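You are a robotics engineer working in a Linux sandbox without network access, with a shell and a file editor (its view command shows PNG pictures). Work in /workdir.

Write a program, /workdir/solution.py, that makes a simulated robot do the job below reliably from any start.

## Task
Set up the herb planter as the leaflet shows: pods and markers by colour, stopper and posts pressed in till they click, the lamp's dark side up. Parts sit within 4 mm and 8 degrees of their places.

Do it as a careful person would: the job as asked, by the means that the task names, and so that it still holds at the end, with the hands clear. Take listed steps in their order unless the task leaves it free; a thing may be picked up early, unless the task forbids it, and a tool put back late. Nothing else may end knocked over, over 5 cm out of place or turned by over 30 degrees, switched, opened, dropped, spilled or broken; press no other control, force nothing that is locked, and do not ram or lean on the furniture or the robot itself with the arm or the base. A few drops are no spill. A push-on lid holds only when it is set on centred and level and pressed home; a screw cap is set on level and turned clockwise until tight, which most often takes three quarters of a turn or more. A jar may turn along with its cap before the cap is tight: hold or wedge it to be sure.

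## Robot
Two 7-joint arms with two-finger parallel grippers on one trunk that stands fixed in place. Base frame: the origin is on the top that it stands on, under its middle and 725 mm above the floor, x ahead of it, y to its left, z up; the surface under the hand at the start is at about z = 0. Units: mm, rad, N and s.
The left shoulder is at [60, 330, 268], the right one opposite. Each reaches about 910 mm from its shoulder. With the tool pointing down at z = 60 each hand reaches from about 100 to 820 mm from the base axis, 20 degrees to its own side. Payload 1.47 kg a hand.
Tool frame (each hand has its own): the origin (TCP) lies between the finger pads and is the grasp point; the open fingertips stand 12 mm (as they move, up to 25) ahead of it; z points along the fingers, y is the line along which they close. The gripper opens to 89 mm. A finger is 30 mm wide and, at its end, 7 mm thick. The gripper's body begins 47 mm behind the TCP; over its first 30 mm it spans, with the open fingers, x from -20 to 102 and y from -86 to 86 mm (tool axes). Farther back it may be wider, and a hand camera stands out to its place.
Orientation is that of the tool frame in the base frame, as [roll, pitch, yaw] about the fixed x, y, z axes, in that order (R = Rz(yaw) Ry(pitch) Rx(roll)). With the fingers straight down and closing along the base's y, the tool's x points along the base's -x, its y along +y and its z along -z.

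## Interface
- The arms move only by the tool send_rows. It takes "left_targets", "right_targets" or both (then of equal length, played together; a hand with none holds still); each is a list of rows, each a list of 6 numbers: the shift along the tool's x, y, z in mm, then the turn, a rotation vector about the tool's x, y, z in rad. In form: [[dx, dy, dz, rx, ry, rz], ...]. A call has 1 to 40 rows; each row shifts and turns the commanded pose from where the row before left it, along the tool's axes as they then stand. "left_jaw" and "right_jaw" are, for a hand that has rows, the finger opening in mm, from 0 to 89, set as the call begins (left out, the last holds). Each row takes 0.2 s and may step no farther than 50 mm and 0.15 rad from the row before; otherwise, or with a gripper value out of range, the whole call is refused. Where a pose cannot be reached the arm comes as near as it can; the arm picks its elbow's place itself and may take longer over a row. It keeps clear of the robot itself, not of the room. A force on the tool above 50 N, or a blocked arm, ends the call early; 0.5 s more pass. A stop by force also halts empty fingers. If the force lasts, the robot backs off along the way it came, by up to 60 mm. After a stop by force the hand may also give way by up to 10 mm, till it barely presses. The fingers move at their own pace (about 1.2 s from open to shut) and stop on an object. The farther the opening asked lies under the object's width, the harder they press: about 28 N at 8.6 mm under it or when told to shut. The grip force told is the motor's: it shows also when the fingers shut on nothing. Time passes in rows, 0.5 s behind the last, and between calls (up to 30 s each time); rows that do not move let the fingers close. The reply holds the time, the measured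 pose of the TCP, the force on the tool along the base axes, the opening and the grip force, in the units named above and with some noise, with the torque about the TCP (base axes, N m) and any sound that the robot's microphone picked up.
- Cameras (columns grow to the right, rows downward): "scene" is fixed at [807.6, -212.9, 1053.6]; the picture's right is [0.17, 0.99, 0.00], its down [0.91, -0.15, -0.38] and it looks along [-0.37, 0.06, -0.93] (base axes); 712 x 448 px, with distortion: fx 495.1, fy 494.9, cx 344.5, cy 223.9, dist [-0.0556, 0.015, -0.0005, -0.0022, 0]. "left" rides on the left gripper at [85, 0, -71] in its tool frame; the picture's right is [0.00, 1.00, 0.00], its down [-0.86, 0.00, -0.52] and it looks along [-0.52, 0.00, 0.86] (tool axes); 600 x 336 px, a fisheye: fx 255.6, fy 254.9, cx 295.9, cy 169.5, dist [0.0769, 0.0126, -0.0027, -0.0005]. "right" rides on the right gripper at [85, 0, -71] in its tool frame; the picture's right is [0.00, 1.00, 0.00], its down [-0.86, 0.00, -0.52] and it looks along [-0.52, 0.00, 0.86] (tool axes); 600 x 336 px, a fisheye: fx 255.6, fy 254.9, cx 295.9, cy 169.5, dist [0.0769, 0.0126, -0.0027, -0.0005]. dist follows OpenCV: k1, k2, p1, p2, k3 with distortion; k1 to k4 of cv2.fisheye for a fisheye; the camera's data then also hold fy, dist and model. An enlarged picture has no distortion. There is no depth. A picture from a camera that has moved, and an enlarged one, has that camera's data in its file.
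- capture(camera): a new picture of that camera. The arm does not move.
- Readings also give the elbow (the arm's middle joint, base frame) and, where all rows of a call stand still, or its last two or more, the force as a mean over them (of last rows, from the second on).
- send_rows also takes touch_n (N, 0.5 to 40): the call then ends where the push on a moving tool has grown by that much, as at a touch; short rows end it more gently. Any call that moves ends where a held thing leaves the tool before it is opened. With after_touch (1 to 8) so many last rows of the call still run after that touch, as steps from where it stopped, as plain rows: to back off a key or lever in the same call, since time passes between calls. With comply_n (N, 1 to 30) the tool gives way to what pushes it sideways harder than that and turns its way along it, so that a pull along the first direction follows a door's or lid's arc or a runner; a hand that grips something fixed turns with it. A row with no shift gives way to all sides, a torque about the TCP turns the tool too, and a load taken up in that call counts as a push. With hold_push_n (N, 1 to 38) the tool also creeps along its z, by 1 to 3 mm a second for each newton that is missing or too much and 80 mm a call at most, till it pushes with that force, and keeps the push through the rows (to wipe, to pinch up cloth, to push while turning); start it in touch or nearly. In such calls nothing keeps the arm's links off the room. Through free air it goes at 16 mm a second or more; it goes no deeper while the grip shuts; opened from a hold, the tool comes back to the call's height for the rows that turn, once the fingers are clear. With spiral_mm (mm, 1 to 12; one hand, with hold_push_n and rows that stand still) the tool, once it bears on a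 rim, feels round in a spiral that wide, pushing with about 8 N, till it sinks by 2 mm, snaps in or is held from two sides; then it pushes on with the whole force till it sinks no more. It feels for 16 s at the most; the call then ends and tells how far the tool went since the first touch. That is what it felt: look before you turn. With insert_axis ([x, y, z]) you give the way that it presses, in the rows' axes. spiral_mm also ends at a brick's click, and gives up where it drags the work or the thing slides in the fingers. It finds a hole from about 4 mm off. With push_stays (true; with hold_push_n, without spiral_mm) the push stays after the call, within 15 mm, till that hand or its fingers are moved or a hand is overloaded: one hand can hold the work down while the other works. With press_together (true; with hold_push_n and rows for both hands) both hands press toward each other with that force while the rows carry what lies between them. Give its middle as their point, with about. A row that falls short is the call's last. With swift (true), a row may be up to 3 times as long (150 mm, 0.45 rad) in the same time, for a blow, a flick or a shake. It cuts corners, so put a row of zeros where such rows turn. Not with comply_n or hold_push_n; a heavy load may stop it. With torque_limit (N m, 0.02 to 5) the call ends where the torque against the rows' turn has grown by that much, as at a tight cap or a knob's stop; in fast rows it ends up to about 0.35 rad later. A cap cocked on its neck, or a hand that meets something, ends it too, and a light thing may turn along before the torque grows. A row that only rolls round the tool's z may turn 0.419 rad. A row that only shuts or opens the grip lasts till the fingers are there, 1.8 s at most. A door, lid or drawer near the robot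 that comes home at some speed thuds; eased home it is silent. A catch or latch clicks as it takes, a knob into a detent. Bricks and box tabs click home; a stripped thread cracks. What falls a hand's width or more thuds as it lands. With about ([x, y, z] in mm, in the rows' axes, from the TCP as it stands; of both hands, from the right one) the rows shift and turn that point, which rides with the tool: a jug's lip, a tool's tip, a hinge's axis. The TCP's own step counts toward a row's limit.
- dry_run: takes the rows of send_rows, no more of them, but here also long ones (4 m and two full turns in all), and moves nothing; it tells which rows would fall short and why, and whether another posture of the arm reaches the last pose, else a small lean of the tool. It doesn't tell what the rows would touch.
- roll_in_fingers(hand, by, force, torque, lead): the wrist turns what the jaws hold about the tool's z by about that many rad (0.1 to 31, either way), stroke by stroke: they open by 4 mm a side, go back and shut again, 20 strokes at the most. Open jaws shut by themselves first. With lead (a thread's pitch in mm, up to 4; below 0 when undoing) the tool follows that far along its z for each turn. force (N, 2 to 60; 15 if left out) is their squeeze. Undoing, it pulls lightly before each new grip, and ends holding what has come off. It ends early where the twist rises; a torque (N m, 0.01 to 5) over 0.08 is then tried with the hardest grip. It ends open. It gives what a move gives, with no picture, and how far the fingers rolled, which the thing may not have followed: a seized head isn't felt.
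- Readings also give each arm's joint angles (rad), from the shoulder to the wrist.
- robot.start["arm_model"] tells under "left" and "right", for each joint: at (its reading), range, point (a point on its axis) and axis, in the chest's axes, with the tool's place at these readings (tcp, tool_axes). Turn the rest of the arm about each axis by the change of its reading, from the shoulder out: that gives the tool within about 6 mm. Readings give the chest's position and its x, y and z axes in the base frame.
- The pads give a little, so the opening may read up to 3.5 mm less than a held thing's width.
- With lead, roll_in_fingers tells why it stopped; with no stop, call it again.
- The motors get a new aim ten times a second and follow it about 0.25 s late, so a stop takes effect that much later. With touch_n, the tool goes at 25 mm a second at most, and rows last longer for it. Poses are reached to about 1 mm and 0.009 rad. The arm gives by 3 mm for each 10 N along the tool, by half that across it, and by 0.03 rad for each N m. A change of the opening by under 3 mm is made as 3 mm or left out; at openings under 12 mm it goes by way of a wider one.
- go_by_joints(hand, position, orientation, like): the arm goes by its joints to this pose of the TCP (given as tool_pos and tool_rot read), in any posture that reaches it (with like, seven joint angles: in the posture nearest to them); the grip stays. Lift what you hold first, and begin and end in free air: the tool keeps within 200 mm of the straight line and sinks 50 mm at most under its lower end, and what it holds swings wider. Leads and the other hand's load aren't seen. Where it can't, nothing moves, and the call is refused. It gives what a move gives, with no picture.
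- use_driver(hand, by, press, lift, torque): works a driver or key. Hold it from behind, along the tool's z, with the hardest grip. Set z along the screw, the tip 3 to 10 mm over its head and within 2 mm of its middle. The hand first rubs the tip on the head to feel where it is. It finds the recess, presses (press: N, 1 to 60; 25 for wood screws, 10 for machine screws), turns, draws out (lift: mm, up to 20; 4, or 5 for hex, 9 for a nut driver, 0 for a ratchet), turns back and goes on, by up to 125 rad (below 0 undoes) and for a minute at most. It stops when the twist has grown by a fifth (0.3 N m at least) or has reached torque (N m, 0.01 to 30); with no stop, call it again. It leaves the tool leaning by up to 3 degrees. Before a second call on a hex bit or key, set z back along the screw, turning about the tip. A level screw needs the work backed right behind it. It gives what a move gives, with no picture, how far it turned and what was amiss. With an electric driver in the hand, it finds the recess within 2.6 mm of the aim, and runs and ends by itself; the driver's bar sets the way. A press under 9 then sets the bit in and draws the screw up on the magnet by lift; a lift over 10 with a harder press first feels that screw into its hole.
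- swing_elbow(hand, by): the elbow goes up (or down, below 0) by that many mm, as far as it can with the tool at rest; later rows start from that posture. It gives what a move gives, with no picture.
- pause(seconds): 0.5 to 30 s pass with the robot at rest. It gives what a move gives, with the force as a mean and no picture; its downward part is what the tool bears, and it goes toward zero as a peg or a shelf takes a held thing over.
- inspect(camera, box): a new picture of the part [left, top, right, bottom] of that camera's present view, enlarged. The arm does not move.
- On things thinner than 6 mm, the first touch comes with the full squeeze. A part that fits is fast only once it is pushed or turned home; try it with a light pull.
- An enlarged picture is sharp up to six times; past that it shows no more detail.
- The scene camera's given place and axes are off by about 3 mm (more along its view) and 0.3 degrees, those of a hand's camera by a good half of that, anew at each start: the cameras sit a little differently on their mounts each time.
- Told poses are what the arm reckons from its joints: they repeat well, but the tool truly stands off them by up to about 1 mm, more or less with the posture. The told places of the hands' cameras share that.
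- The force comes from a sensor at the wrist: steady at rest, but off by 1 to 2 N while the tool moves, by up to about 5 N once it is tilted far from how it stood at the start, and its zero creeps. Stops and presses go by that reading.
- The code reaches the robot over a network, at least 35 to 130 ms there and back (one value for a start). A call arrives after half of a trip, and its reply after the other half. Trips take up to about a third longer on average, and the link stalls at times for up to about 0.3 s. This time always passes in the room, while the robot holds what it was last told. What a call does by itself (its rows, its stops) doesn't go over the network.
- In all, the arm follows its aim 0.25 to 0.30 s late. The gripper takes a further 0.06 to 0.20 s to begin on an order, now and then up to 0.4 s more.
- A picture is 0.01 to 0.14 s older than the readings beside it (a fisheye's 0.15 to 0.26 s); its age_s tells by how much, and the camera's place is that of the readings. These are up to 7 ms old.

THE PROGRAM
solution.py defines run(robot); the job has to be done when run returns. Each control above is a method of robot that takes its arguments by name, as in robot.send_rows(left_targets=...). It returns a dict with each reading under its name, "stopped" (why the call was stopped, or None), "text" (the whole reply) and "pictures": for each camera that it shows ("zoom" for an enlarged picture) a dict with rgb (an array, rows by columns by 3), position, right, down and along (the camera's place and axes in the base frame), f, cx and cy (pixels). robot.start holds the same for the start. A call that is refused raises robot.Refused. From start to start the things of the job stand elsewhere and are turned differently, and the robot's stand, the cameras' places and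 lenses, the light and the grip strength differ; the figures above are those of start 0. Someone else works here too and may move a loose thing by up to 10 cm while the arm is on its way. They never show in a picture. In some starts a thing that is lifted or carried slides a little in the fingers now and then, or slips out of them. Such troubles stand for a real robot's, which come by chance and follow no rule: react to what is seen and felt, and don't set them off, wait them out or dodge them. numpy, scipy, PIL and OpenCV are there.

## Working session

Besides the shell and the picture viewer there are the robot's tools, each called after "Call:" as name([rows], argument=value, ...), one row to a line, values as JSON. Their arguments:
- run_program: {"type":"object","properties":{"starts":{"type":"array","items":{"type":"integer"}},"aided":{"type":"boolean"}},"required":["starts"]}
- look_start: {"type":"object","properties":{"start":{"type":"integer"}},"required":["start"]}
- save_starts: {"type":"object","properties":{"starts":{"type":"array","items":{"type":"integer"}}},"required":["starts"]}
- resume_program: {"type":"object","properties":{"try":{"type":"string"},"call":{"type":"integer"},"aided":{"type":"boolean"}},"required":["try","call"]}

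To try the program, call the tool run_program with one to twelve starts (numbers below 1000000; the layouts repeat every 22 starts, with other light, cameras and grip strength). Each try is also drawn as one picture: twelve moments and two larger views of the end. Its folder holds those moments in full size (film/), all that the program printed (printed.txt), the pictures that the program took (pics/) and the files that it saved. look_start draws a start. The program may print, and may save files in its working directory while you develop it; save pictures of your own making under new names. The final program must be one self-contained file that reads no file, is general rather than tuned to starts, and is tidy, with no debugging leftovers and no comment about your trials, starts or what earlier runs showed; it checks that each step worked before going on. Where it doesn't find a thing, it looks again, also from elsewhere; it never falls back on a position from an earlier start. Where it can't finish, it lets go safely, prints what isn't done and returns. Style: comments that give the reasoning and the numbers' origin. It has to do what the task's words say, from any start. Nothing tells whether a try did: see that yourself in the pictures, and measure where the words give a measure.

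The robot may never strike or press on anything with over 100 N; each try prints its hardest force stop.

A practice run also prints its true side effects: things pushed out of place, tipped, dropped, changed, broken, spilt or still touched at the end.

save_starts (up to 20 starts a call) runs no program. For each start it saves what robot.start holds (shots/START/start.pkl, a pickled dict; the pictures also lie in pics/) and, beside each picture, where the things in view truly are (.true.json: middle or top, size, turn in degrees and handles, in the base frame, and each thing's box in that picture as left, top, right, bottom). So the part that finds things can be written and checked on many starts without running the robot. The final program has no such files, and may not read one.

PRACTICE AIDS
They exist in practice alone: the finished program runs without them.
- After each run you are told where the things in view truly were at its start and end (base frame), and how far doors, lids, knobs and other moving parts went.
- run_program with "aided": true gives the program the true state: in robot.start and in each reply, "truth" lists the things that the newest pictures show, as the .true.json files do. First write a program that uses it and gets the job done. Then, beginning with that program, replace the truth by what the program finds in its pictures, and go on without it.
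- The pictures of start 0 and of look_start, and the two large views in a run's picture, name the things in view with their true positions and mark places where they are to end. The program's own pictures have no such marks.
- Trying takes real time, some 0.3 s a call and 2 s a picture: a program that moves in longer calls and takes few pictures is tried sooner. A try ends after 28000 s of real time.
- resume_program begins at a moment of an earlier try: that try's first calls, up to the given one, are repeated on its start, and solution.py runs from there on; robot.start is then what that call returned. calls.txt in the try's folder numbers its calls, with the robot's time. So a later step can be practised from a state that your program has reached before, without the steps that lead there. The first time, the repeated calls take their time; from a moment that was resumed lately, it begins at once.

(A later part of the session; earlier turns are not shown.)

```bash
cd /workdir && cat src/f_planner.py
```

```text
# ---------------------------------------------------------------------------------------- planning

# Each part's width between the pads, and the points (x, z) on it at which it may be held, the best one
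# first. The fingertips reach 10 mm past that point; the stopper's 22 leaves them 2 mm above the planter.
GRIPS = {BASKET: (44, [(0, 34), (0, 22), (9, 34), (-9, 34), (0, 10)]),
         DOME: (52, [(0, 24), (9, 24), (-9, 24), (0, 15)]),
         STOPPER: (30, [(0, 22), (0, 14)]), POST: (16, [(0, 100), (0, 65), (0, 45)]),
         LAMP: (36, [(0, 6), (0, 13), (35, 9), (-35, 9), (80, 13), (-80, 13), (95, 13), (-95, 13)]),
         **dict.fromkeys(PODS.values(), (36, [(0, 40), (0, 24), (9, 40), (-9, 40), (0, 10)])),
         **dict.fromkeys(MARKERS.values(), (6, [(0, 72)]))}
FLAT_MARKER_HOLDS = [(32, 0, 66), (6, 0, 40), (6, 0, 12)]  # (width, x, z): by its plate's edges, or by its stem
PAST = 10.0
WIDER_TO_GRASP, WIDER_TO_RELEASE = (18, 9), 10  # the fingers open less where room is short
WIDE = 80  # so far apart, the fingers hide little from the hand camera
GOOD_ENOUGH = 3.6  # about the cost of a hand that leans by 45 degrees at both ends of a carry, in tight room
STAND_OFF = 75.0  # from so far back the hand camera sees a part whole, clear of the fingers
OVER_ALL = 235.0  # from this height a short part can be carried over the posts
OVER_SEAT = 25.0  # a held part is looked at when it is so far above what it goes into


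class Seat:
    """Where a part is to go: a pose in the frame of the thing `on`.

    `depth` is the way from first contact to home. A part that `slides` may be let go once it is a third
    of the way in, as the fingers cannot follow it down; one that `clicks` has to be pressed.
    """

    def __init__(self, kind, on, T, depth=0.0, slides=False, clicks=False):
        self.kind, self.on, self.local, self.depth, self.slides, self.clicks = kind, on, T, depth, slides, clicks
        self.part, self.awaits_click = None, clicks

    @property
    def pose(self):
        return self.on.pose @ self.local


def leaflet_steps(planter, herbs):
    """The seats in the leaflet's order. The planter's holes are 32 mm deep, the filler's 8 mm."""
    def seats(kinds, places, z, depth, **how):
        return [Seat(kind, planter, pose([*at, z]), depth, **how) for kind, at in zip(kinds, places)]

    return (seats([BASKET] * 3, WELLS, 28, 32, slides=True)
            + seats([PODS[herb] for herb in herbs], WELLS, 32, 40, slides=True)  # on the basket's floor
            + seats([DOME] * 3, WELLS, PLANTER_TOP, 20)
            + seats([MARKERS[herb] for herb in herbs], MARKER_HOLES, 28, 32)
            + seats([STOPPER], [FILLER], 52, 8, clicks=True)
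            + seats([POST] * 2, POST_HOLES, 28, 32, clicks=True)
            + seats([LAMP], [np.mean(POST_HOLES, 0)], 148, 14))  # on the posts' shoulders


# A pose for one arm's tool, what it costs, and whatever else goes with it.
Choice = namedtuple("Choice", "cost arm tool detail")
NO_CHOICE = Choice(np.inf, None, None, None)
Grip = namedtuple("Grip", "tool width")  # the tool's pose in the part's frame, and the width between the pads
Move = namedtuple("Move", "part seat grip opening")


def backed(T, distance):
    return shifted(T, -distance * T[:3, 2])


def lean_cost(lean):
    return 1.2 * lean ** 2 + 0.3 * lean


def like_turns(kind):
    """The turns about its z that leave a part as it was; a marker has its name on both sides."""
    return around(24 if kind.is_round else 2)


def grips(part):
    """Yields the ways to hold a part, each with its cost and the angle between the hand's axis and the part's."""
    kind, lying = part.kind, abs(part.pose[2, 2]) < 0.5
    flat = kind in MARKERS.values() and abs(part.pose[2, 1]) > 0.7
    holds = FLAT_MARKER_HOLDS if flat else [(GRIPS[kind][0], x, z) for x, z in GRIPS[kind][1]]
    leans = sorted(np.arange(-11, 13) * np.pi / 12, key=lambda lean: abs(abs(lean) - part.tilt / 2))
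    floor = (kind.points @ part.pose[2, :3]).min() + 1.2
    for (rank, (width, x, z)), lean in itertools.product(enumerate(holds), leans):
        tool = backed(pose([x, 0, z], DOWN @ turn(lean * Y)), fingertip(width) - PAST)
        if part.tilt > 1:  # the hold moves up till the fingertips' corners clear what the part rests on
            up = turn(-np.sign(lean) * part.tilt * Y) @ Z
            corners = apply(tool, [[side, 0, fingertip(width)] for side in (-16, 16)])
            tool = shifted(tool, max(0.0, floor - (corners @ up).min()) * up)
        yield Grip(spin(flat * np.pi / 2) @ tool, width), 0.4 * min(rank, 1) + 0.05 * rank, abs(lean)
    if lying and kind.size[2] <= 80:  # by its ends it cannot be stood up, but it can be taken out of a gap
        width = round(kind.size[2])
        tool = backed(pose(kind.middle, turn(np.pi / 2 * X)), fingertip(width) - min(5, kind.size[1] / 2 - 1.2))
        for a in around(2):
            yield Grip(tool @ spin(a), width), 0.6, np.pi / 2


def cheapest(choices, extra_cost, bound=np.inf):
    """The best choice under `bound`. `extra_cost` is slow, so it is asked only where it can matter."""
    best = NO_CHOICE
    for choice in sorted(choices, key=lambda choice: choice.cost):
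        if choice.cost >= min(bound, best.cost - 0.03):
            break
        cost = choice.cost + extra_cost(choice)
        if cost < min(bound, best.cost):
            best = choice._replace(cost=cost)
    return best


class Planner:
    """Chooses grasps, viewpoints and paths that are in reach and clear of everything known."""

    def __init__(self, world, arms):
        self.world, self.arms = world, arms
        self.failed = []  # choices that did not work out
        self.used_rests = []  # poses in which parts were put down; a second time would help no more than the first
        self.unseen = box((-1500, 1500), (-1500, 1500), (0, 150))  # till all parts are found: a post's height

    @contextmanager
    def trying(self, choice):
        """A choice that ends in trouble is remembered, so that another one is tried next time."""
        self.failed.append(choice)
        yield
        self.failed.pop()

    def ground(self):
        return TABLE + self.world.board.solids

    def obstacles(self, arm, *without):
        other = next(other for other in self.arms if other is not arm)
        return self.world.solids(arm.load, *without) + self.unseen + arm.column + other.resting_solids

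    def choice(self, arm, T, cost=0.0, detail=None):
        """Costs a tool pose: best is an upright hand, the wrist's roll near its middle, the arm half bent."""
        wrist = T[:3, 3] - WRIST * T[:3, 2] - arm.shoulder
        if T[2, 2] > -0.1 or norm(wrist) > 770:
            return NO_CHOICE
        lean = np.arccos(min(1.0, -T[2, 2]))
        roll = wrap(heading(wrist) - heading(T[:2, 0] + [-T[1, 1], T[0, 1]]))
        stretch = max(0.0, norm(wrist) - 540, 300 - norm(wrist[:2])) / 100
        repeats = sum(old.arm is arm and apart(old.tool, T) < 25 and np.abs(old.tool - T)[:3, :3].max() < 0.3
                      for old in self.failed)
        return Choice(cost + lean_cost(lean) + 0.01 * roll ** 4 + 0.2 * stretch ** 2 + 2 * repeats,
                      arm, T, detail)

    def strain(self, arm, poses, opening, obstacles):
        """The added cost of tight room at these poses; infinite if the hand would touch or cannot get there."""
        room, points = 15.0, gripper(opening)[1]
        leeway = 2.0 * (points[:, 2:] > 0) * Z  # only the fingertips may come close to what is beneath them
        if any(self.ground().clearance(apply(T, points) + leeway, 5) < 2.3 for T in poses[:2]):
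            return np.inf
        for T in poses:
            room = obstacles.clearance(apply(T, points) + leeway, room)
            if room < 2.5:
                return np.inf
        top = shifted(poses[-1], max(0.0, OVER_ALL - poses[-1][2, 3]) * Z)
        for T in (*poses[:3], top):
            joints = arm.posture(T)
            if joints is None or not self.links_clear(arm, joints, obstacles + self.ground(), 14):
                return np.inf
        return 1.5 * (1 - room / 15) ** 2

    def links_clear(self, arm, joints, solids, margin):
        links = arm.links(joints)
        elbow, wrist = links[4:5], links[11:14]
        # No camera watches the room behind the robot: the elbow may enter it only a little, the wrist not at all.
        if joints[1] < -0.65 + 0.008 * margin and not self.world.on_table(elbow, margin - 30).all():
            return False
        if not self.world.on_table(wrist[wrist[:, 0] < arm.shoulder[0] + 60 + margin], 100 + margin).all():
            return False
        solids = solids.only(norm(solids.poses[:, :2, 3] - arm.shoulder[:2], axis=1) > 1)  # not its own column
        return solids.clearance(links, 70) > 48 + margin

    def route(self, arm, goal, opening):
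        """The lowest way up, across and down to `goal`. Across, it keeps 20 mm from all things; else 1 mm will do."""
        points = gripper(round(max(opening, arm.opening)))[1]
        if arm.load:
            points = np.vstack([points, apply(arm.load_pose, arm.load.kind.points)])
        solids = self.obstacles(arm) + self.ground()

        def free_part(steps, margin, link_margin):
            for count, (A, B) in enumerate(zip(steps, steps[1:]), 1):
                swept = np.vstack([apply(T, points) for T in between(A.tool, B.tool, 20)])
                if solids.clearance(swept, 21) < margin or not self.links_clear(arm, B.joints, solids, link_margin):
                    return steps[:count]
            return steps

        def free_shaft(T, joints, link_margin):
            """Rising out of a holder, a part is at first within that holder's solid."""
            room = solids.clearance(apply(T, points))
            return free_part(arm.shaft(T, joints), min(1.0, room - 1) if room > -2 else -40, link_margin)

        up = free_shaft(arm.aim, arm.joints, 0 if self.links_clear(arm, arm.joints, solids, 0) else -40)
        down = free_shaft(goal, arm.posture(goal), 0)
        for floor in sorted(step.tool[2, 3] for step in up + down)[1:] if down else ():
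            rise, descent = ([step for step in shaft if step.tool[2, 3] <= floor] or shaft[:1] for shaft in (up, down))
            across = arm.across(rise[-1], descent[-1])
            if len(free_part(rise[-1:] + across, 20, 5)) > len(across):
                return rise, across, descent[::-1]
        return None

    def viewpoint(self, arms, thing, preference=lambda sight: 0.0, rolls=(0.0,)):
        """A pose from which a hand camera sees the thing; `preference` costs the direction from it to the camera."""
        choices, points = [], apply(thing.pose, thing.kind.points)
        others = self.world.solids(thing)
        for arm, distance, lean, yaw in itertools.product(arms, (125, 170, 230), (-0.45, 0, 0.3, 0.6, 0.9), around(12)):
            outward = unit((thing.middle - arm.shoulder) * [1, 1, 0])
            T = backed(pose(thing.middle, turn(lean * np.cross(outward, Z)) @ turn(yaw * Z) @ DOWN), distance)
            eye = apply(T, arm.camera[:3, 3])
            cost = distance / 300 + 0.3 * (arm.aim is arm.rest) + preference(unit(eye - thing.middle))
            choices.append(self.choice(arm, T, cost, eye))

        def extra_cost(choice):
            poses = [backed(choice.tool, -20) @ spin(roll) for roll in rolls]
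            middle = choice.arm.posture(choice.tool)
            if middle is None or abs(middle[6]) + max(rolls) > 2.8:
                return np.inf
            return (3 * others.hide(points, choice.detail).mean()
                    + self.strain(choice.arm, poses, WIDE, self.obstacles(choice.arm)))

        return cheapest(choices, extra_cost)

    def way_out(self, part):
        """The sideways shift, if any, after which the part can rise freely (it may stand partly under the lamp)."""
        points = apply(part.pose, part.kind.points)
        others = self.world.solids(part).near(part.middle, 200)
        least = np.minimum(others.distances(points).min(1) - 1.5, 2.0)
        for shift in [0 * X, *radial(around(12), 10), *radial(around(12), 20), *radial(around(12), 40)]:
            steps = [shift / 2, shift] + [shift + z * Z for z in (8, 16, 28, 42, 60)]
            if (others.distances(np.vstack([points + step for step in steps])).min(1) > least).all():
                return shift
        return 0 * X

    def pick(self, arm, part, grip, shift, obstacles, bound):
        """The best turn of a grip about the part's axis; its detail is how far to open the fingers."""
        level = heading(part.pose[2, :2]) if part.kind.is_round else 0.0  # at this turn the fingers close level
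        choices = [self.choice(arm, part.pose @ spin(level + a) @ grip.tool) for a in like_turns(part.kind)]
        choices = [choice._replace(cost=choice.cost + 0.5 * i, detail=grip.width + wider)
                   for choice in choices for i, wider in enumerate(WIDER_TO_GRASP)]

        def extra_cost(choice):
            advance = fingertip(grip.width) - fingertip(choice.detail)
            poses = [backed(choice.tool, d) for d in (-advance, STAND_OFF, 45, 20)]
            poses += [shifted(choice.tool, shift + z * Z) for z in (0, 40, 100)]
            return self.strain(arm, poses, choice.detail, obstacles)

        return cheapest(choices, extra_cost, bound)

    def place(self, arm, grip, seat, obstacles, bound=np.inf):
        """The best tool pose for letting go at the seat; its detail is the part's pose there, in the seat's frame."""
        kind = seat.kind
        opening = grip.width + WIDER_TO_RELEASE
        early = max(0.0, seat.depth + 2.5 - apply(grip.tool, gripper(grip.width)[1])[:, 2].min()) * seat.slides
        if early > 0.67 * seat.depth:
            return NO_CHOICE
        slides = (-POST_SLIDES / 2, -POST_SLIDES) * (kind is POST and seat.clicks)
        ends = [pose(early * Z, turn(a * Z)) for a in like_turns(kind)]
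        choices = [self.choice(arm, seat.pose @ end @ grip.tool, early / 50, end) for end in ends]

        def extra_cost(choice):
            over = shifted(choice.tool, (seat.depth - early + OVER_SEAT) * Z)
            lowest = shifted(choice.tool, 4 * (not seat.depth) * Z)  # on a bare top the fingertips may touch first
            poses = [lowest, over, backed(choice.tool, STAND_OFF), backed(choice.tool, 25),
                     *[shifted(choice.tool, z * Z) for z in (*slides, 25)], shifted(over, 25 * Z)]
            return self.strain(arm, poses, opening, obstacles) / 2

        return cheapest(choices, extra_cost, bound)

    def press(self, seat):
        """The best tool pose at which the shut fingertips bear on the top of the part in the seat."""
        aside = 8.0 * (seat.kind is BASKET)  # so that they meet its rim
        top = apply(seat.pose, [0, 0, seat.kind.size[2]])
        poses = [pose(top, turn(yaw * Z) @ DOWN) @ pose([aside, 0, -fingertip(0)]) for yaw in around(24)]
        choices = [self.choice(arm, T, 0.3 * (arm.aim is arm.rest)) for arm in self.arms for T in poses]
        return cheapest(choices, lambda choice: self.strain(choice.arm, [choice.tool], 0,
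                                                            self.obstacles(choice.arm, seat.part)))

    def shove(self, part):
        """A place behind the part for the shut fingers; its detail is a push that takes the part into the open."""
        others, points, choices = self.world.solids(part), apply(part.pose, part.kind.points) - part.middle, []
        for a, way in itertools.product(around(16), (50, 100, 170)):
            R = turn((heading(self.world.planter.pose[:, 0]) + a) * Z)  # so that two run along the planter
            track = part.middle + np.outer(np.linspace(0, way, 12), R[:, 0])
            if others.clearance(track, 30) < part.kind.size.min() / 2 - 3 or not self.world.on_table(track, 100)[-1]:
                continue
            cost = (80 - others.clearance(track[-1] + np.outer([20, 50, 80], Z), 80)) / 15 + way / 200
            behind = (points @ R[:, 0]).min() - 22  # half a finger's width, and some room
            for arm, aside, yaw in itertools.product(self.arms, (0, -9, 9), around(4)):
                T = pose(part.middle + R @ [behind, aside, fingertip(0) - 1], R @ turn(yaw * Z) @ DOWN)
                choices.append(self.choice(arm, T, cost + abs(aside) / 30, way * R[:, 0]))

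        def extra_cost(choice):
            poses = [shifted(choice.tool, share * choice.detail + z * Z)
                     for z in (0, 50) for share in (0, 1, 0.2, 0.4, 0.6, 0.8)]
            return self.strain(choice.arm, poses, 0, self.obstacles(choice.arm, part)) / 2

        return cheapest(choices, extra_cost)

    def transfer(self, part, seats, bound=12.0):
        """The best grasp of the part with which it can be put on one of the seats."""
        kind, best, shift = part.kind, NO_CHOICE, self.way_out(part)
        holder = kind.holder.moved(part.pose) if part.shape is not kind else Solids()
        obstacles = {arm: self.obstacles(arm, part) + holder for arm in self.arms}
        for (grip, cost, lean), arm in itertools.product(grips(part), self.arms):
            cost += 0.35 * (arm.aim is arm.rest)
            at_pick, at_seat = (lean_cost(abs(lean - angle(T[:3, 2], Z))) for T in (part.pose, seats[0].pose))
            if (cost + at_pick + at_seat >= bound
                    or kind.solids.clearance(apply(grip.tool, gripper(grip.width + 10)[1])) < 4):
                continue
            pick = self.pick(arm, part, grip, shift, obstacles[arm], bound - cost - at_seat)
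            for seat in seats if pick.arm else ():
                total = cost + pick.cost + self.place(arm, grip, seat, obstacles[arm], bound - cost - pick.cost).cost
                if total < bound:
                    best, bound = pick._replace(cost=total, detail=Move(part, seat, grip, pick.detail)), total - 0.03
        return best

    def free_spots(self, part):
        """Some roomy places on the board or the table, away from their edges; those near the planter first."""
        world = self.world
        spots = apply(world.board.pose, list(itertools.product(range(-560, 561, 20), range(-140, 241, 20), [0])))
        margin = world.board.margin(spots)
        spots[:, 2] = BOARD_TOP * (margin > 0)
        spots = spots[(np.abs(margin + 10) > part.kind.size.max() / 2 + 25) & world.on_table(spots, 75)]
        others = sum((arm.column for arm in self.arms), world.solids(part))
        room = others.distances(spots + 35 * Z).min(0) - part.kind.size.max() / 2
        worth = np.minimum(room, 70) - 0.1 * norm(spots - world.planter.middle, axis=1)
        for arm in self.arms:  # near a column, one arm is cramped and is in the other's way
            worth -= 0.5 * np.maximum(0, 300 - norm((spots - arm.shoulder)[:, :2], axis=1))
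        chosen = []
        for i in np.argsort(-worth):
            if room[i] > 18 and all(norm(spots[i] - spot) > 90 for spot in chosen):
                chosen.append(spots[i])
        return chosen[:8]

    def rests(self, part, R):
        """Seats on the free spots for the part turned by R."""
        low = (part.kind.points @ R[2]).min()
        board = self.world.board
        poses = [pose(spot - R @ part.kind.middle * [1, 1, 0] - low * Z, R) for spot in self.free_spots(part)]
        return [Seat(part.kind, board, inverse(board.pose) @ T) for T in poses
                if not any(np.allclose(T, used, atol=0.1) for used in self.used_rests)]

    def stands(self, part):
        """Seats other than on the planter where the part can be left upright."""
        if part.kind.is_squat:
            return self.rests(part, np.eye(3))
        return [seat for seat in self.world.empty_holders if np.array_equal(seat.kind.size, part.kind.size)
                and all(apart(other.pose, seat.pose) > 8 for other in self.world.parts)]

    def next_move(self, parts, seat):
        """A grasp that takes one of the parts to the seat, or to a place from which it can be taken there."""
        direct = NO_CHOICE
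        for part in sorted(parts, key=lambda part: part.tilt):
            direct = min(direct, self.transfer(part, [seat], min(direct.cost, 8)), key=lambda choice: choice.cost)
        for part in parts if direct.cost > GOOD_ENOUGH and seat.kind is not LAMP else ():
            standing = self.stands(part)
            lying = [self.rests(part, turn(a * Z) @ turn(np.pi / 2 * X))[:4] for a in around(6 if part.tilt > 1 else 0)]
            for rests, then in ((standing, [seat]), (list(itertools.chain(*zip(*lying))), [seat, *standing])):
                first = self.transfer(part, rests, min(direct.cost - 1, 8)) if rests else NO_CHOICE
                if first.arm and part.tilt > 2.2:  # from upside down, lying anyhow is a step ahead
                    return first
                for rest in [first.detail.seat] + rests if first.arm else ():
                    here, part.pose = part.pose, rest.pose
                    onward = self.transfer(part, then, min(direct.cost - 1, GOOD_ENOUGH))  # it has to be worth it
                    part.pose = here
                    move = self.transfer(part, [rest], first.cost + 1) if onward.arm else NO_CHOICE
                    if move.arm:
                        return move
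        return direct
```

```bash
cd /workdir && cp solution.py final_v3.py && cat tmp/w1.py tmp/w2.py
```

```text
import numpy as np
# planter(x,y,yaw); baskets; pods g,p,r; domes; markers g,p,r (x,y,yaw); lamp; stopper; post
D={231:((530,64,88),[(541,-7),(543,63),(545,133)],[(541,-7),(544,62),(545,133)],[(542,63),(539,-7),(544,133)],[(499,29,-92),(500,99,-92),(502,169,-92)],(507,64,88),(548,-65),(512,198)),
232:((540,-69,135),[(598,-108),(500,-11),(549,-59)],[(598,-108),(549,-60),(499,-10)],[(500,-10),(597,-108),(548,-59)],[(545,-115,-45),(495,-65,-45),(443,-16,-45)],(524,-84,135),(647,-143),(430,10)),
233:((538,225,178),[(609,235),(540,239),(469,239)],[(609,236),(541,239),(470,238)],[(608,235),(469,239),(541,239)],[(571,195,-2),(503,196,178),(433,198,179)],(538,203,178),(667,244),(404,207)),
234:((530,-150,90),[(542,-80),(543,-150),(543,-219)],[(544,-220),(543,-151),(542,-80)],[(542,-151),(542,-220),(541,-80)],[(499,-184,90),(500,-114,90),(501,-45,90)],(508,-149,90),(552,-278),(508,-16)),
235:((551,-156,135),[(611,-197),(509,-97),(561,-146)],[(611,-196),(561,-146),(510,-97)],[(510,-97),(610,-196),(561,-147)],[(555,-202,-45),(506,-153,-45),(456,-104,-45)],(535,-171,135),(658,-231),(631,-266)),
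236:((530,-50,90),[(543,-119),(542,-49),(543,21)],[(544,-120),(542,-49),(543,20)],[(542,-48),(542,20),(543,-119)],[(501,-85,90),(500,-15,90),(501,55,90)],(509,-49,90),(552,-178),(508,-184)),
237:((530,0,90),[(543,-70),(542,0),(543,71)],[(542,-70),(543,0),(544,71)],[(543,70),(543,-70),(542,-2)],[(499,-35,90),(500,35,90),(500,105,90)],(508,0,90),(552,-128),(508,134)),
238:((540,235,178),[(611,244),(541,247),(471,251)],[(612,244),(541,247),(471,251)],[(610,244),(471,251),(540,247)],[(574,205,-2),(505,207,177),(435,211,178)],(540,214,178),(669,252),(405,219)),
239:((548,-138,88),[(563,-68),(561,-138),(558,-207)],[(558,-206),(561,-137),(564,-69)],[(558,-208),(563,-68),(559,-138)],[(517,-172,88),(519,-102,88),(523,-31,87)],(526,-136,88),(565,-266),(520,-271)),
240:((529,-52,-85),[(518,-53),(511,17),(522,-123)],[(511,18),(518,-52),(523,-123)],[(517,-53),(523,-122),(511,16)],[(556,-15,95),(562,-84,94),(569,-154,95)],(552,-51,95),(496,74),(562,-184)),
241:((490,-21,135),[(500,-13),(449,38),(550,-61)],[(550,-61),(499,-13),(450,37)],[(549,-61),(449,37),(499,-12)],[(494,-67,-45),(445,-17,-44),(394,32,-45)],(474,-36,135),(597,-95),(379,58)),
242:((481,-156,135),[(540,-196),(440,-96),(490,-146)],[(540,-197),(490,-146),(441,-96)],[(539,-196),(489,-147),(440,-97)],[(484,-200,-45),(433,-152,-45),(385,-103,-45)],(466,-172,135),(587,-230),(560,-266))}
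W=np.array([(-70,-12),(0,-12),(70,-12)]);M=np.array([(-35,30),(35,30),(105,30)])
for k,(P,b,p,d,m,l,s,po) in D.items():
    a=np.radians(P[2]);R=np.array([[np.cos(a),-np.sin(a)],[np.sin(a),np.cos(a)]]);loc=lambda v:(np.array(v)[...,:2]-P[:2])@R
    n=lambda v:np.linalg.norm(v,axis=-1).max().round(1); srt=lambda v:v[v[:,0].argsort()]
    print(k,'basket',n(srt(loc(b))-W),'pod',n(loc(p)-W),'dome',n(srt(loc(d))-W),'marker',n(loc(m)-M),'lamp',n(loc(l)-(0,22)),'stopper',n(loc(s)-(-128,-22)),'post',n(abs(loc(po))-(134,22)),'yaw',max(abs((v[2]-P[2]+90)%180-90) for v in m+[l]))
import glob,os,json,cv2,numpy as np,sys
sys.path.insert(0,'tmp'); from mm import *
ims=[]
for k in sys.argv[2:]:
    d=f'runs/{sys.argv[1]}_start{k}'
    calls=[l.split() for l in open(d+'/calls.txt')]; ins=[c for c in calls if c[3]=='inspect']
    fs=sorted(glob.glob(d+'/pics/*zoom.png'),key=lambda f:int(os.path.basename(f).split('_')[0]))
    pos=np.array([json.load(open(f[:-4]+'.json'))['position'] for f in fs]); scene=np.linalg.norm(pos-pos[0],axis=1)<1
    starts=[i for i in range(1,len(fs)) if scene[i] and not scene[i-1]]; print(k,[(ins[s][0],ins[s][1]) for s in starts],len(fs),len(ins))
    for i in starts[1:]:
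        n=next(j for j in range(i,len(fs)) if not scene[j])
        for j in (starts[0],i-2,i-1,i,n):
            im=np.ascontiguousarray(cv2.imread(fs[j])[:,:,::-1]); cv2.putText(im,f'{k} {ins[j][1]}s',(5,35),0,1.2,(255,0,0),3); ims.append(im)
mont(ims,5,380,'tmp/o.png')
```

Call:
run_program(starts=[243,244,245,246,247,248,249,250,251,252,253])

```text
start 243: the program ran to its end; ended at 735 s after 607 calls; force stops 0; side effects: none; picture: runs/039_start243/film.png
truly, at the start (base frame, mm): herb planter middle [547.0, -136.0, 42.0], turned 133.0 degrees; seed basket middle [755.0, -375.0, 34.0], turned 146.0 degrees; green seed pod middle [657.0, -355.0, 36.0], turned 133.0 degrees; seedling dome middle [417.0, 23.0, 31.0], turned 133.0 degrees; green herb marker middle [243.0, -10.0, 52.0], turned 133.0 degrees; seed basket middle [704.0, -528.0, 22.0], turned 56.0 degrees; purple seed pod middle [340.0, -70.0, 36.0], turned 49.0 degrees; seedling dome middle [548.0, -1.0, 31.0], turned 86.0 degrees; purple herb marker middle [333.0, 75.0, 52.0], turned 133.0 degrees; seed basket middle [739.0, -246.0, 34.0], turned 121.0 degrees; red seed pod middle [715.0, -322.0, 36.0], turned 32.0 degrees; seedling dome middle [690.0, -96.0, 27.0], turned -97.0 degrees; red herb marker middle [288.0, 32.0, 52.0], turned 133.0 degrees; grow lamp middle [459.0, -219.0, 59.0], turned 133.0 degrees; filler stopper middle [299.0, -27.0, 22.0], turned 133.0 degrees; lamp post middle [561.0, -370.0, 79.0], turned 133.0 degrees
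truly, at the end (base frame, mm): herb planter middle [546.0, -137.0, 42.0], turned 133.0 degrees; seed basket middle [555.0, -127.0, 62.0], turned -124.0 degrees; green seed pod middle [605.0, -178.0, 68.0], turned 157.0 degrees; seedling dome middle [604.0, -179.0, 91.0], turned 29.0 degrees; green herb marker middle [550.0, -183.0, 80.0], turned -47.0 degrees; seed basket middle [508.0, -76.0, 62.0], turned 0.0 degrees; purple seed pod middle [555.0, -128.0, 68.0], turned 38.0 degrees; seedling dome middle [555.0, -128.0, 91.0], turned 45.0 degrees; purple herb marker middle [501.0, -132.0, 80.0], turned -46.0 degrees; seed basket middle [604.0, -178.0, 62.0], turned 118.0 degrees; red seed pod middle [508.0, -76.0, 68.0], turned 65.0 degrees; seedling dome middle [507.0, -77.0, 91.0], turned -146.0 degrees; red herb marker middle [452.0, -81.0, 80.0], turned -46.0 degrees; grow lamp middle [531.0, -151.0, 167.0], turned 133.0 degrees; filler stopper middle [650.0, -214.0, 74.0], turned 173.0 degrees; lamp post middle [622.0, -249.0, 107.0], turned 146.0 degrees
Setback: the basket is not between the fingers.
The planter is set up.

start 244: the program ran to its end; ended at 762 s after 635 calls; force stops 0; side effects: none; picture: runs/039_start244/film.png
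truly, at the start (base frame, mm): herb planter middle [540.0, -54.0, 42.0], turned 88.0 degrees; seed basket middle [548.0, -344.0, 34.0], turned -154.0 degrees; green seed pod middle [464.0, -287.0, 36.0], turned 88.0 degrees; seedling dome middle [600.0, 170.0, 31.0], turned -84.0 degrees; green herb marker middle [415.0, 250.0, 52.0], turned 88.0 degrees; seed basket middle [462.0, -442.0, 22.0], turned -8.0 degrees; purple seed pod middle [492.0, 135.0, 36.0], turned -16.0 degrees; seedling dome middle [625.0, 279.0, 31.0], turned -134.0 degrees; purple herb marker middle [538.0, 247.0, 52.0], turned 88.0 degrees; seed basket middle [306.0, -320.0, 21.0], turned -85.0 degrees; red seed pod middle [559.0, -240.0, 36.0], turned -114.0 degrees; seedling dome middle [631.0, -53.0, 31.0], turned -24.0 degrees; red herb marker middle [476.0, 248.0, 52.0], turned 88.0 degrees; grow lamp middle [420.0, -50.0, 59.0], turned 88.0 degrees; filler stopper middle [442.0, 199.0, 22.0], turned 88.0 degrees; lamp post middle [386.0, -229.0, 79.0], turned 88.0 degrees
truly, at the end (base frame, mm): herb planter middle [540.0, -54.0, 42.0], turned 88.0 degrees; seed basket middle [554.0, -54.0, 62.0], turned -132.0 degrees; green seed pod middle [552.0, -124.0, 68.0], turned 157.0 degrees; seedling dome middle [554.0, 16.0, 91.0], turned -123.0 degrees; green herb marker middle [509.0, -88.0, 80.0], turned 89.0 degrees; seed basket middle [551.0, -124.0, 62.0], turned 30.0 degrees; purple seed pod middle [554.0, -54.0, 68.0], turned -95.0 degrees; seedling dome middle [553.0, -55.0, 91.0], turned 164.0 degrees; purple herb marker middle [511.0, -18.0, 80.0], turned 89.0 degrees; seed basket middle [555.0, 16.0, 62.0], turned 124.0 degrees; red seed pod middle [556.0, 16.0, 68.0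], turned -155.0 degrees; seedling dome middle [552.0, -124.0, 91.0], turned 8.0 degrees; red herb marker middle [514.0, 53.0, 80.0], turned 89.0 degrees; grow lamp middle [518.0, -52.0, 167.0], turned 88.0 degrees; filler stopper middle [559.0, -182.0, 74.0], turned 106.0 degrees; lamp post middle [515.0, -187.0, 107.0], turned 100.0 degrees
Setback: the green pod is not between the fingers.
The planter is set up.

start 245: the program ran to its end; ended at 699 s after 593 calls; force stops 0; side effects: none; picture: runs/039_start245/film.png
truly, at the start (base frame, mm): herb planter middle [501.0, -34.0, 42.0], turned 92.0 degrees; seed basket middle [405.0, -424.0, 22.0], turned 168.0 degrees; green seed pod middle [459.0, -266.0, 36.0], turned 89.0 degrees; seedling dome middle [343.0, -70.0, 28.0], turned -13.0 degrees; green herb marker middle [406.0, 270.0, 52.0], turned 89.0 degrees; seed basket middle [484.0, -428.0, 22.0], turned -20.0 degrees; purple seed pod middle [446.0, 166.0, 36.0], turned 61.0 degrees; seedling dome middle [541.0, 189.0, 31.0], turned -23.0 degrees; purple herb marker middle [530.0, 268.0, 52.0], turned 89.0 degrees; seed basket middle [349.0, -284.0, 34.0], turned 68.0 degrees; red seed pod middle [619.0, -201.0, 36.0], turned 42.0 degrees; seedling dome middle [629.0, 25.0, 31.0], turned 153.0 degrees; red herb marker middle [468.0, 269.0, 52.0], turned 89.0 degrees; grow lamp middle [414.0, -30.0, 59.0], turned 89.0 degrees; filler stopper middle [434.0, 220.0, 22.0], turned 89.0 degrees; lamp post middle [380.0, -209.0, 79.0], turned 89.0 degrees
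truly, at the end (base frame, mm): herb planter middle [502.0, -34.0, 42.0], turned 92.0 degrees; seed basket middle [516.0, -103.0, 62.0], turned -138.0 degrees; green seed pod middle [517.0, -102.0, 68.0], turned 107.0 degrees; seedling dome middle [516.0, -103.0, 91.0], turned 81.0 degrees; green herb marker middle [473.0, -69.0, 80.0], turned 92.0 degrees; seed basket middle [513.0, -33.0, 62.0], turned 37.0 degrees; purple seed pod middle [513.0, -32.0, 68.0], turned -74.0 degrees; seedling dome middle [513.0, -33.0, 91.0], turned -37.0 degrees; purple herb marker middle [471.0, 0.0, 80.0], turned 92.0 degrees; seed basket middle [513.0, 37.0, 62.0], turned 46.0 degrees; red seed pod middle [514.0, 38.0, 68.0], turned 81.0 degrees; seedling dome middle [512.0, 37.0, 91.0], turned -143.0 degrees; red herb marker middle [469.0, 69.0, 80.0], turned 92.0 degrees; grow lamp middle [479.0, -35.0, 167.0], turned -88.0 degrees; filler stopper middle [528.0, -161.0, 74.0], turned 135.0 degrees; lamp post middle [475.0, 99.0, 107.0], turned -156.0 degrees
Setback: the dome is no longer where it was.
Setback: the left hand was stopped on its way.
The planter is set up.

start 246: the program ran to its end; ended at 664 s after 565 calls; force stops 0; side effects: none; picture: runs/039_start246/film.png
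truly, at the start (base frame, mm): herb planter middle [536.0, -43.0, 42.0], turned 89.0 degrees; seed basket middle [505.0, -429.0, 22.0], turned -135.0 degrees; green seed pod middle [463.0, -277.0, 36.0], turned 89.0 degrees; seedling dome middle [366.0, 9.0, 31.0], turned 62.0 degrees; green herb marker middle [407.0, 259.0, 52.0], turned 89.0 degrees; seed basket middle [427.0, -424.0, 22.0], turned -84.0 degrees; purple seed pod middle [469.0, 158.0, 36.0], turned 89.0 degrees; seedling dome middle [629.0, 31.0, 31.0], turned -27.0 degrees; purple herb marker middle [530.0, 257.0, 52.0], turned 89.0 degrees; seed basket middle [388.0, -276.0, 34.0], turned 89.0 degrees; red seed pod middle [517.0, -290.0, 36.0], turned 83.0 degrees; seedling dome middle [634.0, 193.0, 31.0], turned 160.0 degrees; red herb marker middle [469.0, 258.0, 52.0], turned 89.0 degrees; grow lamp middle [416.0, -41.0, 59.0], turned 89.0 degrees; filler stopper middle [435.0, 209.0, 22.0], turned 89.0 degrees; lamp post middle [384.0, -221.0, 79.0], turned 89.0 degrees
truly, at the end (base frame, mm): herb planter middle [536.0, -43.0, 42.0], turned 89.0 degrees; seed basket middle [548.0, -113.0, 62.0], turned -85.0 degrees; green seed pod middle [549.0, -113.0, 68.0], turned 92.0 degrees; seedling dome middle [548.0, -113.0, 91.0], turned 103.0 degrees; green herb marker middle [505.0, -78.0, 80.0], turned 89.0 degrees; seed basket middle [549.0, -42.0, 62.0], turned -40.0 degrees; purple seed pod middle [550.0, -42.0, 68.0], turned 85.0 degrees; seedling dome middle [549.0, -43.0, 91.0], turned 23.0 degrees; purple herb marker middle [507.0, -8.0, 80.0], turned 89.0 degrees; seed basket middle [550.0, 27.0, 62.0], turned 59.0 degrees; red seed pod middle [550.0, 27.0, 68.0], turned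 110.0 degrees; seedling dome middle [550.0, 27.0, 91.0], turned 112.0 degrees; red herb marker middle [508.0, 62.0, 80.0], turned 89.0 degrees; grow lamp middle [515.0, -42.0, 167.0], turned 89.0 degrees; filler stopper middle [556.0, -171.0, 74.0], turned 108.0 degrees; lamp post middle [512.0, -176.0, 107.0], turned 92.0 degrees
The planter is set up.

start 247: the program ran to its end; ended at 693 s after 565 calls; force stops 0; side effects: none; picture: runs/039_start247/film.png
truly, at the start (base frame, mm): herb planter middle [543.0, -48.0, 42.0], turned 91.0 degrees; seed basket middle [568.0, -367.0, 34.0], turned 138.0 degrees; green seed pod middle [479.0, -284.0, 36.0], turned 91.0 degrees; seedling dome middle [553.0, 158.0, 31.0], turned 91.0 degrees; green herb marker middle [402.0, 249.0, 52.0], turned 91.0 degrees; seed basket middle [429.0, -441.0, 22.0], turned -6.0 degrees; purple seed pod middle [468.0, 151.0, 36.0], turned 91.0 degrees; seedling dome middle [606.0, 244.0, 31.0], turned 91.0 degrees; purple herb marker middle [526.0, 252.0, 52.0], turned 91.0 degrees; seed basket middle [645.0, -76.0, 34.0], turned 49.0 degrees; red seed pod middle [584.0, -262.0, 36.0], turned 161.0 degrees; seedling dome middle [640.0, 22.0, 31.0], turned -123.0 degrees; red herb marker middle [464.0, 251.0, 52.0], turned 91.0 degrees; grow lamp middle [423.0, -51.0, 59.0], turned 91.0 degrees; filler stopper middle [432.0, 200.0, 22.0], turned 91.0 degrees; lamp post middle [398.0, -231.0, 79.0], turned 91.0 degrees
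truly, at the end (base frame, mm): herb planter middle [542.0, -48.0, 42.0], turned 92.0 degrees; seed basket middle [555.0, -47.0, 62.0], turned 166.0 degrees; green seed pod middle [556.0, -116.0, 68.0], turned 111.0 degrees; seedling dome middle [554.0, -47.0, 91.0], turned 93.0 degrees; green herb marker middle [512.0, -84.0, 80.0], turned 92.0 degrees; seed basket middle [556.0, -116.0, 62.0], turned 31.0 degrees; purple seed pod middle [555.0, -47.0, 68.0], turned 78.0 degrees; seedling dome middle [552.0, 23.0, 91.0], turned 39.0 degrees; purple herb marker middle [511.0, -14.0, 80.0], turned 92.0 degrees; seed basket middle [552.0, 23.0, 62.0], turned 51.0 degrees; red seed pod middle [552.0, 24.0, 68.0], turned -167.0 degrees; seedling dome middle [556.0, -117.0, 91.0], turned -105.0 degrees; red herb marker middle [508.0, 56.0, 80.0], turned 92.0 degrees; grow lamp middle [520.0, -48.0, 167.0], turned 92.0 degrees; filler stopper middle [568.0, -175.0, 74.0], turned 105.0 degrees; lamp post middle [524.0, -183.0, 107.0], turned 104.0 degrees
The planter is set up.

start 248: the program ran to its end; ended at 647 s after 560 calls; force stops 0; side effects: none; picture: runs/039_start248/film.png
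truly, at the start (base frame, mm): herb planter middle [552.0, -156.0, 42.0], turned 135.0 degrees; seed basket middle [779.0, -313.0, 34.0], turned -91.0 degrees; green seed pod middle [668.0, -371.0, 36.0], turned 135.0 degrees; seedling dome middle [511.0, 20.0, 31.0], turned -61.0 degrees; green herb marker middle [245.0, -38.0, 52.0], turned 135.0 degrees; seed basket middle [815.0, -412.0, 22.0], turned 166.0 degrees; purple seed pod middle [352.0, -27.0, 36.0], turned 87.0 degrees; seedling dome middle [453.0, 111.0, 31.0], turned -17.0 degrees; purple herb marker middle [332.0, 49.0, 52.0], turned 135.0 degrees; seed basket middle [439.0, -292.0, 34.0], turned -142.0 degrees; red seed pod middle [686.0, -304.0, 36.0], turned 135.0 degrees; seedling dome middle [658.0, -101.0, 31.0], turned 137.0 degrees; red herb marker middle [288.0, 6.0, 52.0], turned 135.0 degrees; grow lamp middle [467.0, -240.0, 59.0], turned 135.0 degrees; filler stopper middle [301.0, -53.0, 22.0], turned 135.0 degrees; lamp post middle [573.0, -389.0, 79.0], turned 135.0 degrees
truly, at the end (base frame, mm): herb planter middle [552.0, -156.0, 42.0], turned 135.0 degrees; seed basket middle [560.0, -146.0, 62.0], turned -61.0 degrees; green seed pod middle [612.0, -196.0, 68.0], turned 123.0 degrees; seedling dome middle [611.0, -196.0, 91.0], turned -105.0 degrees; green herb marker middle [556.0, -201.0, 80.0], turned -45.0 degrees; seed basket middle [512.0, -97.0, 62.0], turned -147.0 degrees; purple seed pod middle [561.0, -146.0, 68.0], turned 71.0 degrees; seedling dome middle [560.0, -146.0, 91.0], turned -75.0 degrees; purple herb marker middle [506.0, -152.0, 80.0], turned -45.0 degrees; seed basket middle [611.0, -197.0, 62.0], turned -159.0 degrees; red seed pod middle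 [512.0, -98.0, 68.0], turned 172.0 degrees; seedling dome middle [511.0, -97.0, 91.0], turned 97.0 degrees; red herb marker middle [457.0, -102.0, 80.0], turned -45.0 degrees; grow lamp middle [535.0, -171.0, 167.0], turned 135.0 degrees; filler stopper middle [658.0, -231.0, 74.0], turned 176.0 degrees; lamp post middle [441.0, -76.0, 107.0], turned -108.0 degrees
The planter is set up.

start 249: the program ran to its end; ended at 697 s after 603 calls; force stops 0; side effects: none; picture: runs/039_start249/film.png
truly, at the start (base frame, mm): herb planter middle [533.0, -32.0, 42.0], turned 90.0 degrees; seed basket middle [572.0, -349.0, 34.0], turned -68.0 degrees; green seed pod middle [452.0, -262.0, 36.0], turned 46.0 degrees; seedling dome middle [650.0, -18.0, 31.0], turned -129.0 degrees; green herb marker middle [396.0, 267.0, 52.0], turned 90.0 degrees; seed basket middle [427.0, -435.0, 22.0], turned 111.0 degrees; purple seed pod middle [461.0, 168.0, 36.0], turned 90.0 degrees; seedling dome middle [539.0, 166.0, 31.0], turned -17.0 degrees; purple herb marker middle [520.0, 268.0, 52.0], turned 90.0 degrees; seed basket middle [389.0, -268.0, 34.0], turned 90.0 degrees; red seed pod middle [583.0, -218.0, 36.0], turned -62.0 degrees; seedling dome middle [662.0, 68.0, 28.0], turned -162.0 degrees; red herb marker middle [458.0, 267.0, 52.0], turned 90.0 degrees; grow lamp middle [413.0, -33.0, 59.0], turned 90.0 degrees; filler stopper middle [426.0, 217.0, 22.0], turned 90.0 degrees; lamp post middle [384.0, -213.0, 79.0], turned 90.0 degrees
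truly, at the end (base frame, mm): herb planter middle [532.0, -32.0, 42.0], turned 90.0 degrees; seed basket middle [545.0, -31.0, 62.0], turned -60.0 degrees; green seed pod middle [545.0, -101.0, 68.0], turned 72.0 degrees; seedling dome middle [545.0, -101.0, 91.0], turned -106.0 degrees; green herb marker middle [503.0, -67.0, 80.0], turned 90.0 degrees; seed basket middle [545.0, -101.0, 62.0], turned 141.0 degrees; purple seed pod middle [545.0, -31.0, 68.0], turned 85.0 degrees; seedling dome middle [544.0, -32.0, 91.0], turned -8.0 degrees; purple herb marker middle [502.0, 2.0, 80.0], turned 90.0 degrees; seed basket middle [544.0, 39.0, 62.0], turned 80.0 degrees; red seed pod middle [544.0, 38.0, 68.0], turned 48.0 degrees; seedling dome middle [544.0, 38.0, 91.0], turned 135.0 degrees; red herb marker middle [502.0, 74.0, 80.0], turned 91.0 degrees; grow lamp middle [511.0, -32.0, 167.0], turned 90.0 degrees; filler stopper middle [555.0, -160.0, 74.0], turned 104.0 degrees; lamp post middle [511.0, -166.0, 107.0], turned 91.0 degrees
Setback: the basket is not between the fingers.
The planter is set up.

start 250: the program ran to its end; ended at 683 s after 572 calls; force stops 0; side effects: none; picture: runs/039_start250/film.png
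truly, at the start (base frame, mm): herb planter middle [524.0, -78.0, 42.0], turned 89.0 degrees; seed basket middle [547.0, -405.0, 34.0], turned 179.0 degrees; green seed pod middle [468.0, -343.0, 36.0], turned 152.0 degrees; seedling dome middle [621.0, -77.0, 31.0], turned 157.0 degrees; green herb marker middle [396.0, 225.0, 52.0], turned 89.0 degrees; seed basket middle [436.0, -503.0, 22.0], turned -149.0 degrees; purple seed pod middle [442.0, 105.0, 36.0], turned -8.0 degrees; seedling dome middle [592.0, 246.0, 31.0], turned -110.0 degrees; purple herb marker middle [520.0, 223.0, 52.0], turned 89.0 degrees; seed basket middle [545.0, -339.0, 34.0], turned 126.0 degrees; red seed pod middle [612.0, -224.0, 36.0], turned -61.0 degrees; seedling dome middle [655.0, 36.0, 28.0], turned 167.0 degrees; red herb marker middle [458.0, 224.0, 52.0], turned 89.0 degrees; grow lamp middle [404.0, -75.0, 59.0], turned 89.0 degrees; filler stopper middle [479.0, 174.0, 22.0], turned -117.0 degrees; lamp post middle [369.0, -254.0, 79.0], turned 89.0 degrees
truly, at the end (base frame, mm): herb planter middle [524.0, -78.0, 42.0], turned 89.0 degrees; seed basket middle [536.0, -78.0, 62.0], turned -92.0 degrees; green seed pod middle [535.0, -148.0, 68.0], turned 173.0 degrees; seedling dome middle [533.0, -148.0, 91.0], turned -180.0 degrees; green herb marker middle [492.0, -113.0, 80.0], turned 88.0 degrees; seed basket middle [534.0, -148.0, 62.0], turned -107.0 degrees; purple seed pod middle [537.0, -79.0, 68.0], turned 6.0 degrees; seedling dome middle [536.0, -78.0, 91.0], turned -164.0 degrees; purple herb marker middle [495.0, -42.0, 80.0], turned 89.0 degrees; seed basket middle [538.0, -8.0, 62.0], turned 173.0 degrees; red seed pod middle [539.0, -9.0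, 68.0], turned -28.0 degrees; seedling dome middle [537.0, -9.0, 91.0], turned 107.0 degrees; red herb marker middle [496.0, 29.0, 80.0], turned 89.0 degrees; grow lamp middle [502.0, -77.0, 167.0], turned 89.0 degrees; filler stopper middle [543.0, -206.0, 74.0], turned -118.0 degrees; lamp post middle [498.0, -211.0, 107.0], turned 71.0 degrees
Setback: the basket is not between the fingers.
The planter is set up.

start 251: the program ran to its end; ended at 792 s after 661 calls; force stops 0; side effects: none; picture: runs/039_start251/film.png
truly, at the start (base frame, mm): herb planter middle [552.0, -156.0, 42.0], turned 135.0 degrees; seed basket middle [676.0, -563.0, 22.0], turned 147.0 degrees; green seed pod middle [668.0, -371.0, 36.0], turned 135.0 degrees; seedling dome middle [589.0, -8.0, 27.0], turned -147.0 degrees; green herb marker middle [245.0, -38.0, 52.0], turned 135.0 degrees; seed basket middle [768.0, -366.0, 34.0], turned -158.0 degrees; purple seed pod middle [361.0, -64.0, 36.0], turned 135.0 degrees; seedling dome middle [649.0, -65.0, 27.0], turned -57.0 degrees; purple herb marker middle [332.0, 49.0, 52.0], turned 135.0 degrees; seed basket middle [377.0, -301.0, 22.0], turned 135.0 degrees; red seed pod middle [704.0, -332.0, 36.0], turned 121.0 degrees; seedling dome middle [409.0, 100.0, 31.0], turned 174.0 degrees; red herb marker middle [288.0, 6.0, 52.0], turned 135.0 degrees; grow lamp middle [467.0, -240.0, 59.0], turned 135.0 degrees; filler stopper middle [301.0, -53.0, 22.0], turned 135.0 degrees; lamp post middle [573.0, -389.0, 79.0], turned 135.0 degrees
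truly, at the end (base frame, mm): herb planter middle [552.0, -156.0, 42.0], turned 135.0 degrees; seed basket middle [611.0, -196.0, 62.0], turned -180.0 degrees; green seed pod middle [611.0, -196.0, 68.0], turned 123.0 degrees; seedling dome middle [560.0, -147.0, 91.0], turned 180.0 degrees; green herb marker middle [555.0, -202.0, 80.0], turned -45.0 degrees; seed basket middle [560.0, -146.0, 62.0], turned -124.0 degrees; purple seed pod middle [561.0, -146.0, 68.0], turned 140.0 degrees; seedling dome middle [510.0, -97.0, 91.0], turned -104.0 degrees; purple herb marker middle [505.0, -151.0, 80.0], turned -45.0 degrees; seed basket middle [511.0, -97.0, 62.0], turned -89.0 degrees; red seed pod middle [511.0, -98.0, 68.0], turned 156.0 degrees; seedling dome middle [609.0, -196.0, 91.0], turned 118.0 degrees; red herb marker middle [456.0, -103.0, 80.0], turned -45.0 degrees; grow lamp middle [536.0, -171.0, 167.0], turned 135.0 degrees; filler stopper middle [658.0, -230.0, 74.0], turned -167.0 degrees; lamp post middle [441.0, -77.0, 107.0], turned -111.0 degrees
The planter is set up.

start 252: the program ran to its end; ended at 723 s after 617 calls; force stops 0; side effects: none; picture: runs/039_start252/film.png
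truly, at the start (base frame, mm): herb planter middle [535.0, 12.0, 42.0], turned 89.0 degrees; seed basket middle [488.0, -322.0, 34.0], turned 129.0 degrees; green seed pod middle [460.0, -221.0, 36.0], turned 89.0 degrees; seedling dome middle [658.0, 304.0, 31.0], turned 55.0 degrees; green herb marker middle [409.0, 315.0, 52.0], turned 89.0 degrees; seed basket middle [335.0, -373.0, 22.0], turned 166.0 degrees; purple seed pod middle [484.0, 201.0, 36.0], turned 87.0 degrees; seedling dome middle [649.0, 77.0, 31.0], turned -75.0 degrees; purple herb marker middle [533.0, 312.0, 52.0], turned 89.0 degrees; seed basket middle [626.0, -124.0, 34.0], turned -102.0 degrees; red seed pod middle [563.0, -198.0, 36.0], turned 26.0 degrees; seedling dome middle [611.0, 217.0, 31.0], turned -90.0 degrees; red herb marker middle [471.0, 314.0, 52.0], turned 89.0 degrees; grow lamp middle [416.0, 15.0, 59.0], turned 89.0 degrees; filler stopper middle [437.0, 265.0, 22.0], turned 89.0 degrees; lamp post middle [381.0, -164.0, 79.0], turned 89.0 degrees
truly, at the end (base frame, mm): herb planter middle [535.0, 12.0, 42.0], turned 89.0 degrees; seed basket middle [547.0, -57.0, 62.0], turned 163.0 degrees; green seed pod middle [547.0, -58.0, 68.0], turned 100.0 degrees; seedling dome middle [548.0, 10.0, 91.0], turned -1.0 degrees; green herb marker middle [506.0, -21.0, 80.0], turned -92.0 degrees; seed basket middle [550.0, 82.0, 62.0], turned -39.0 degrees; purple seed pod middle [549.0, 12.0, 68.0], turned 76.0 degrees; seedling dome middle [550.0, 82.0, 91.0], turned -111.0 degrees; purple herb marker middle [506.0, 47.0, 80.0], turned 88.0 degrees; seed basket middle [548.0, 12.0, 62.0], turned -90.0 degrees; red seed pod middle [550.0, 82.0, 68.0], turned 49.0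 degrees; seedling dome middle [546.0, -59.0, 91.0], turned -141.0 degrees; red herb marker middle [508.0, 117.0, 80.0], turned 88.0 degrees; grow lamp middle [513.0, 13.0, 167.0], turned 89.0 degrees; filler stopper middle [554.0, -116.0, 74.0], turned 139.0 degrees; lamp post middle [517.0, 147.0, 107.0], turned -156.0 degrees
Setback: the green marker did not come up.
The planter is set up.

start 253: the program ran to its end; ended at 700 s after 587 calls; force stops 0; side effects: none; picture: runs/039_start253/film.png
truly, at the start (base frame, mm): herb planter middle [530.0, 63.0, 42.0], turned 88.0 degrees; seed basket middle [507.0, -246.0, 34.0], turned -158.0 degrees; green seed pod middle [475.0, -164.0, 36.0], turned -93.0 degrees; seedling dome middle [639.0, 83.0, 31.0], turned 131.0 degrees; green herb marker middle [405.0, 367.0, 52.0], turned 88.0 degrees; seed basket middle [404.0, -290.0, 28.0], turned -173.0 degrees; purple seed pod middle [483.0, 279.0, 36.0], turned 23.0 degrees; seedling dome middle [650.0, 185.0, 31.0], turned -151.0 degrees; purple herb marker middle [529.0, 364.0, 52.0], turned 88.0 degrees; seed basket middle [378.0, -167.0, 34.0], turned 88.0 degrees; red seed pod middle [558.0, -175.0, 36.0], turned -164.0 degrees; seedling dome middle [671.0, 357.0, 27.0], turned 70.0 degrees; red herb marker middle [467.0, 365.0, 52.0], turned 88.0 degrees; grow lamp middle [410.0, 67.0, 59.0], turned 88.0 degrees; filler stopper middle [433.0, 316.0, 22.0], turned 88.0 degrees; lamp post middle [375.0, -112.0, 79.0], turned 88.0 degrees
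truly, at the end (base frame, mm): herb planter middle [530.0, 63.0, 42.0], turned 88.0 degrees; seed basket middle [541.0, -6.0, 62.0], turned -141.0 degrees; green seed pod middle [541.0, -7.0, 68.0], turned -80.0 degrees; seedling dome middle [541.0, -7.0, 91.0], turned 107.0 degrees; green herb marker middle [499.0, 29.0, 80.0], turned -92.0 degrees; seed basket middle [545.0, 133.0, 62.0], turned -61.0 degrees; purple seed pod middle [541.0, 62.0, 68.0], turned -12.0 degrees; seedling dome middle [542.0, 63.0, 91.0], turned 168.0 degrees; purple herb marker middle [501.0, 98.0, 80.0], turned -92.0 degrees; seed basket middle [542.0, 62.0, 62.0], turned 59.0 degrees; red seed pod middle [546.0, 133.0, 68.0], turned -145.0 degrees; seedling dome middle [544.0, 133.0, 91.0], turned -2.0 degrees; red herb marker middle [504.0, 169.0, 80.0], turned -91.0 degrees; grow lamp middle [509.0, 64.0, 167.0], turned 88.0 degrees; filler stopper middle [548.0, -65.0, 74.0], turned 122.0 degrees; lamp post middle [512.0, 198.0, 107.0], turned -152.0 degrees
The planter is set up.
```

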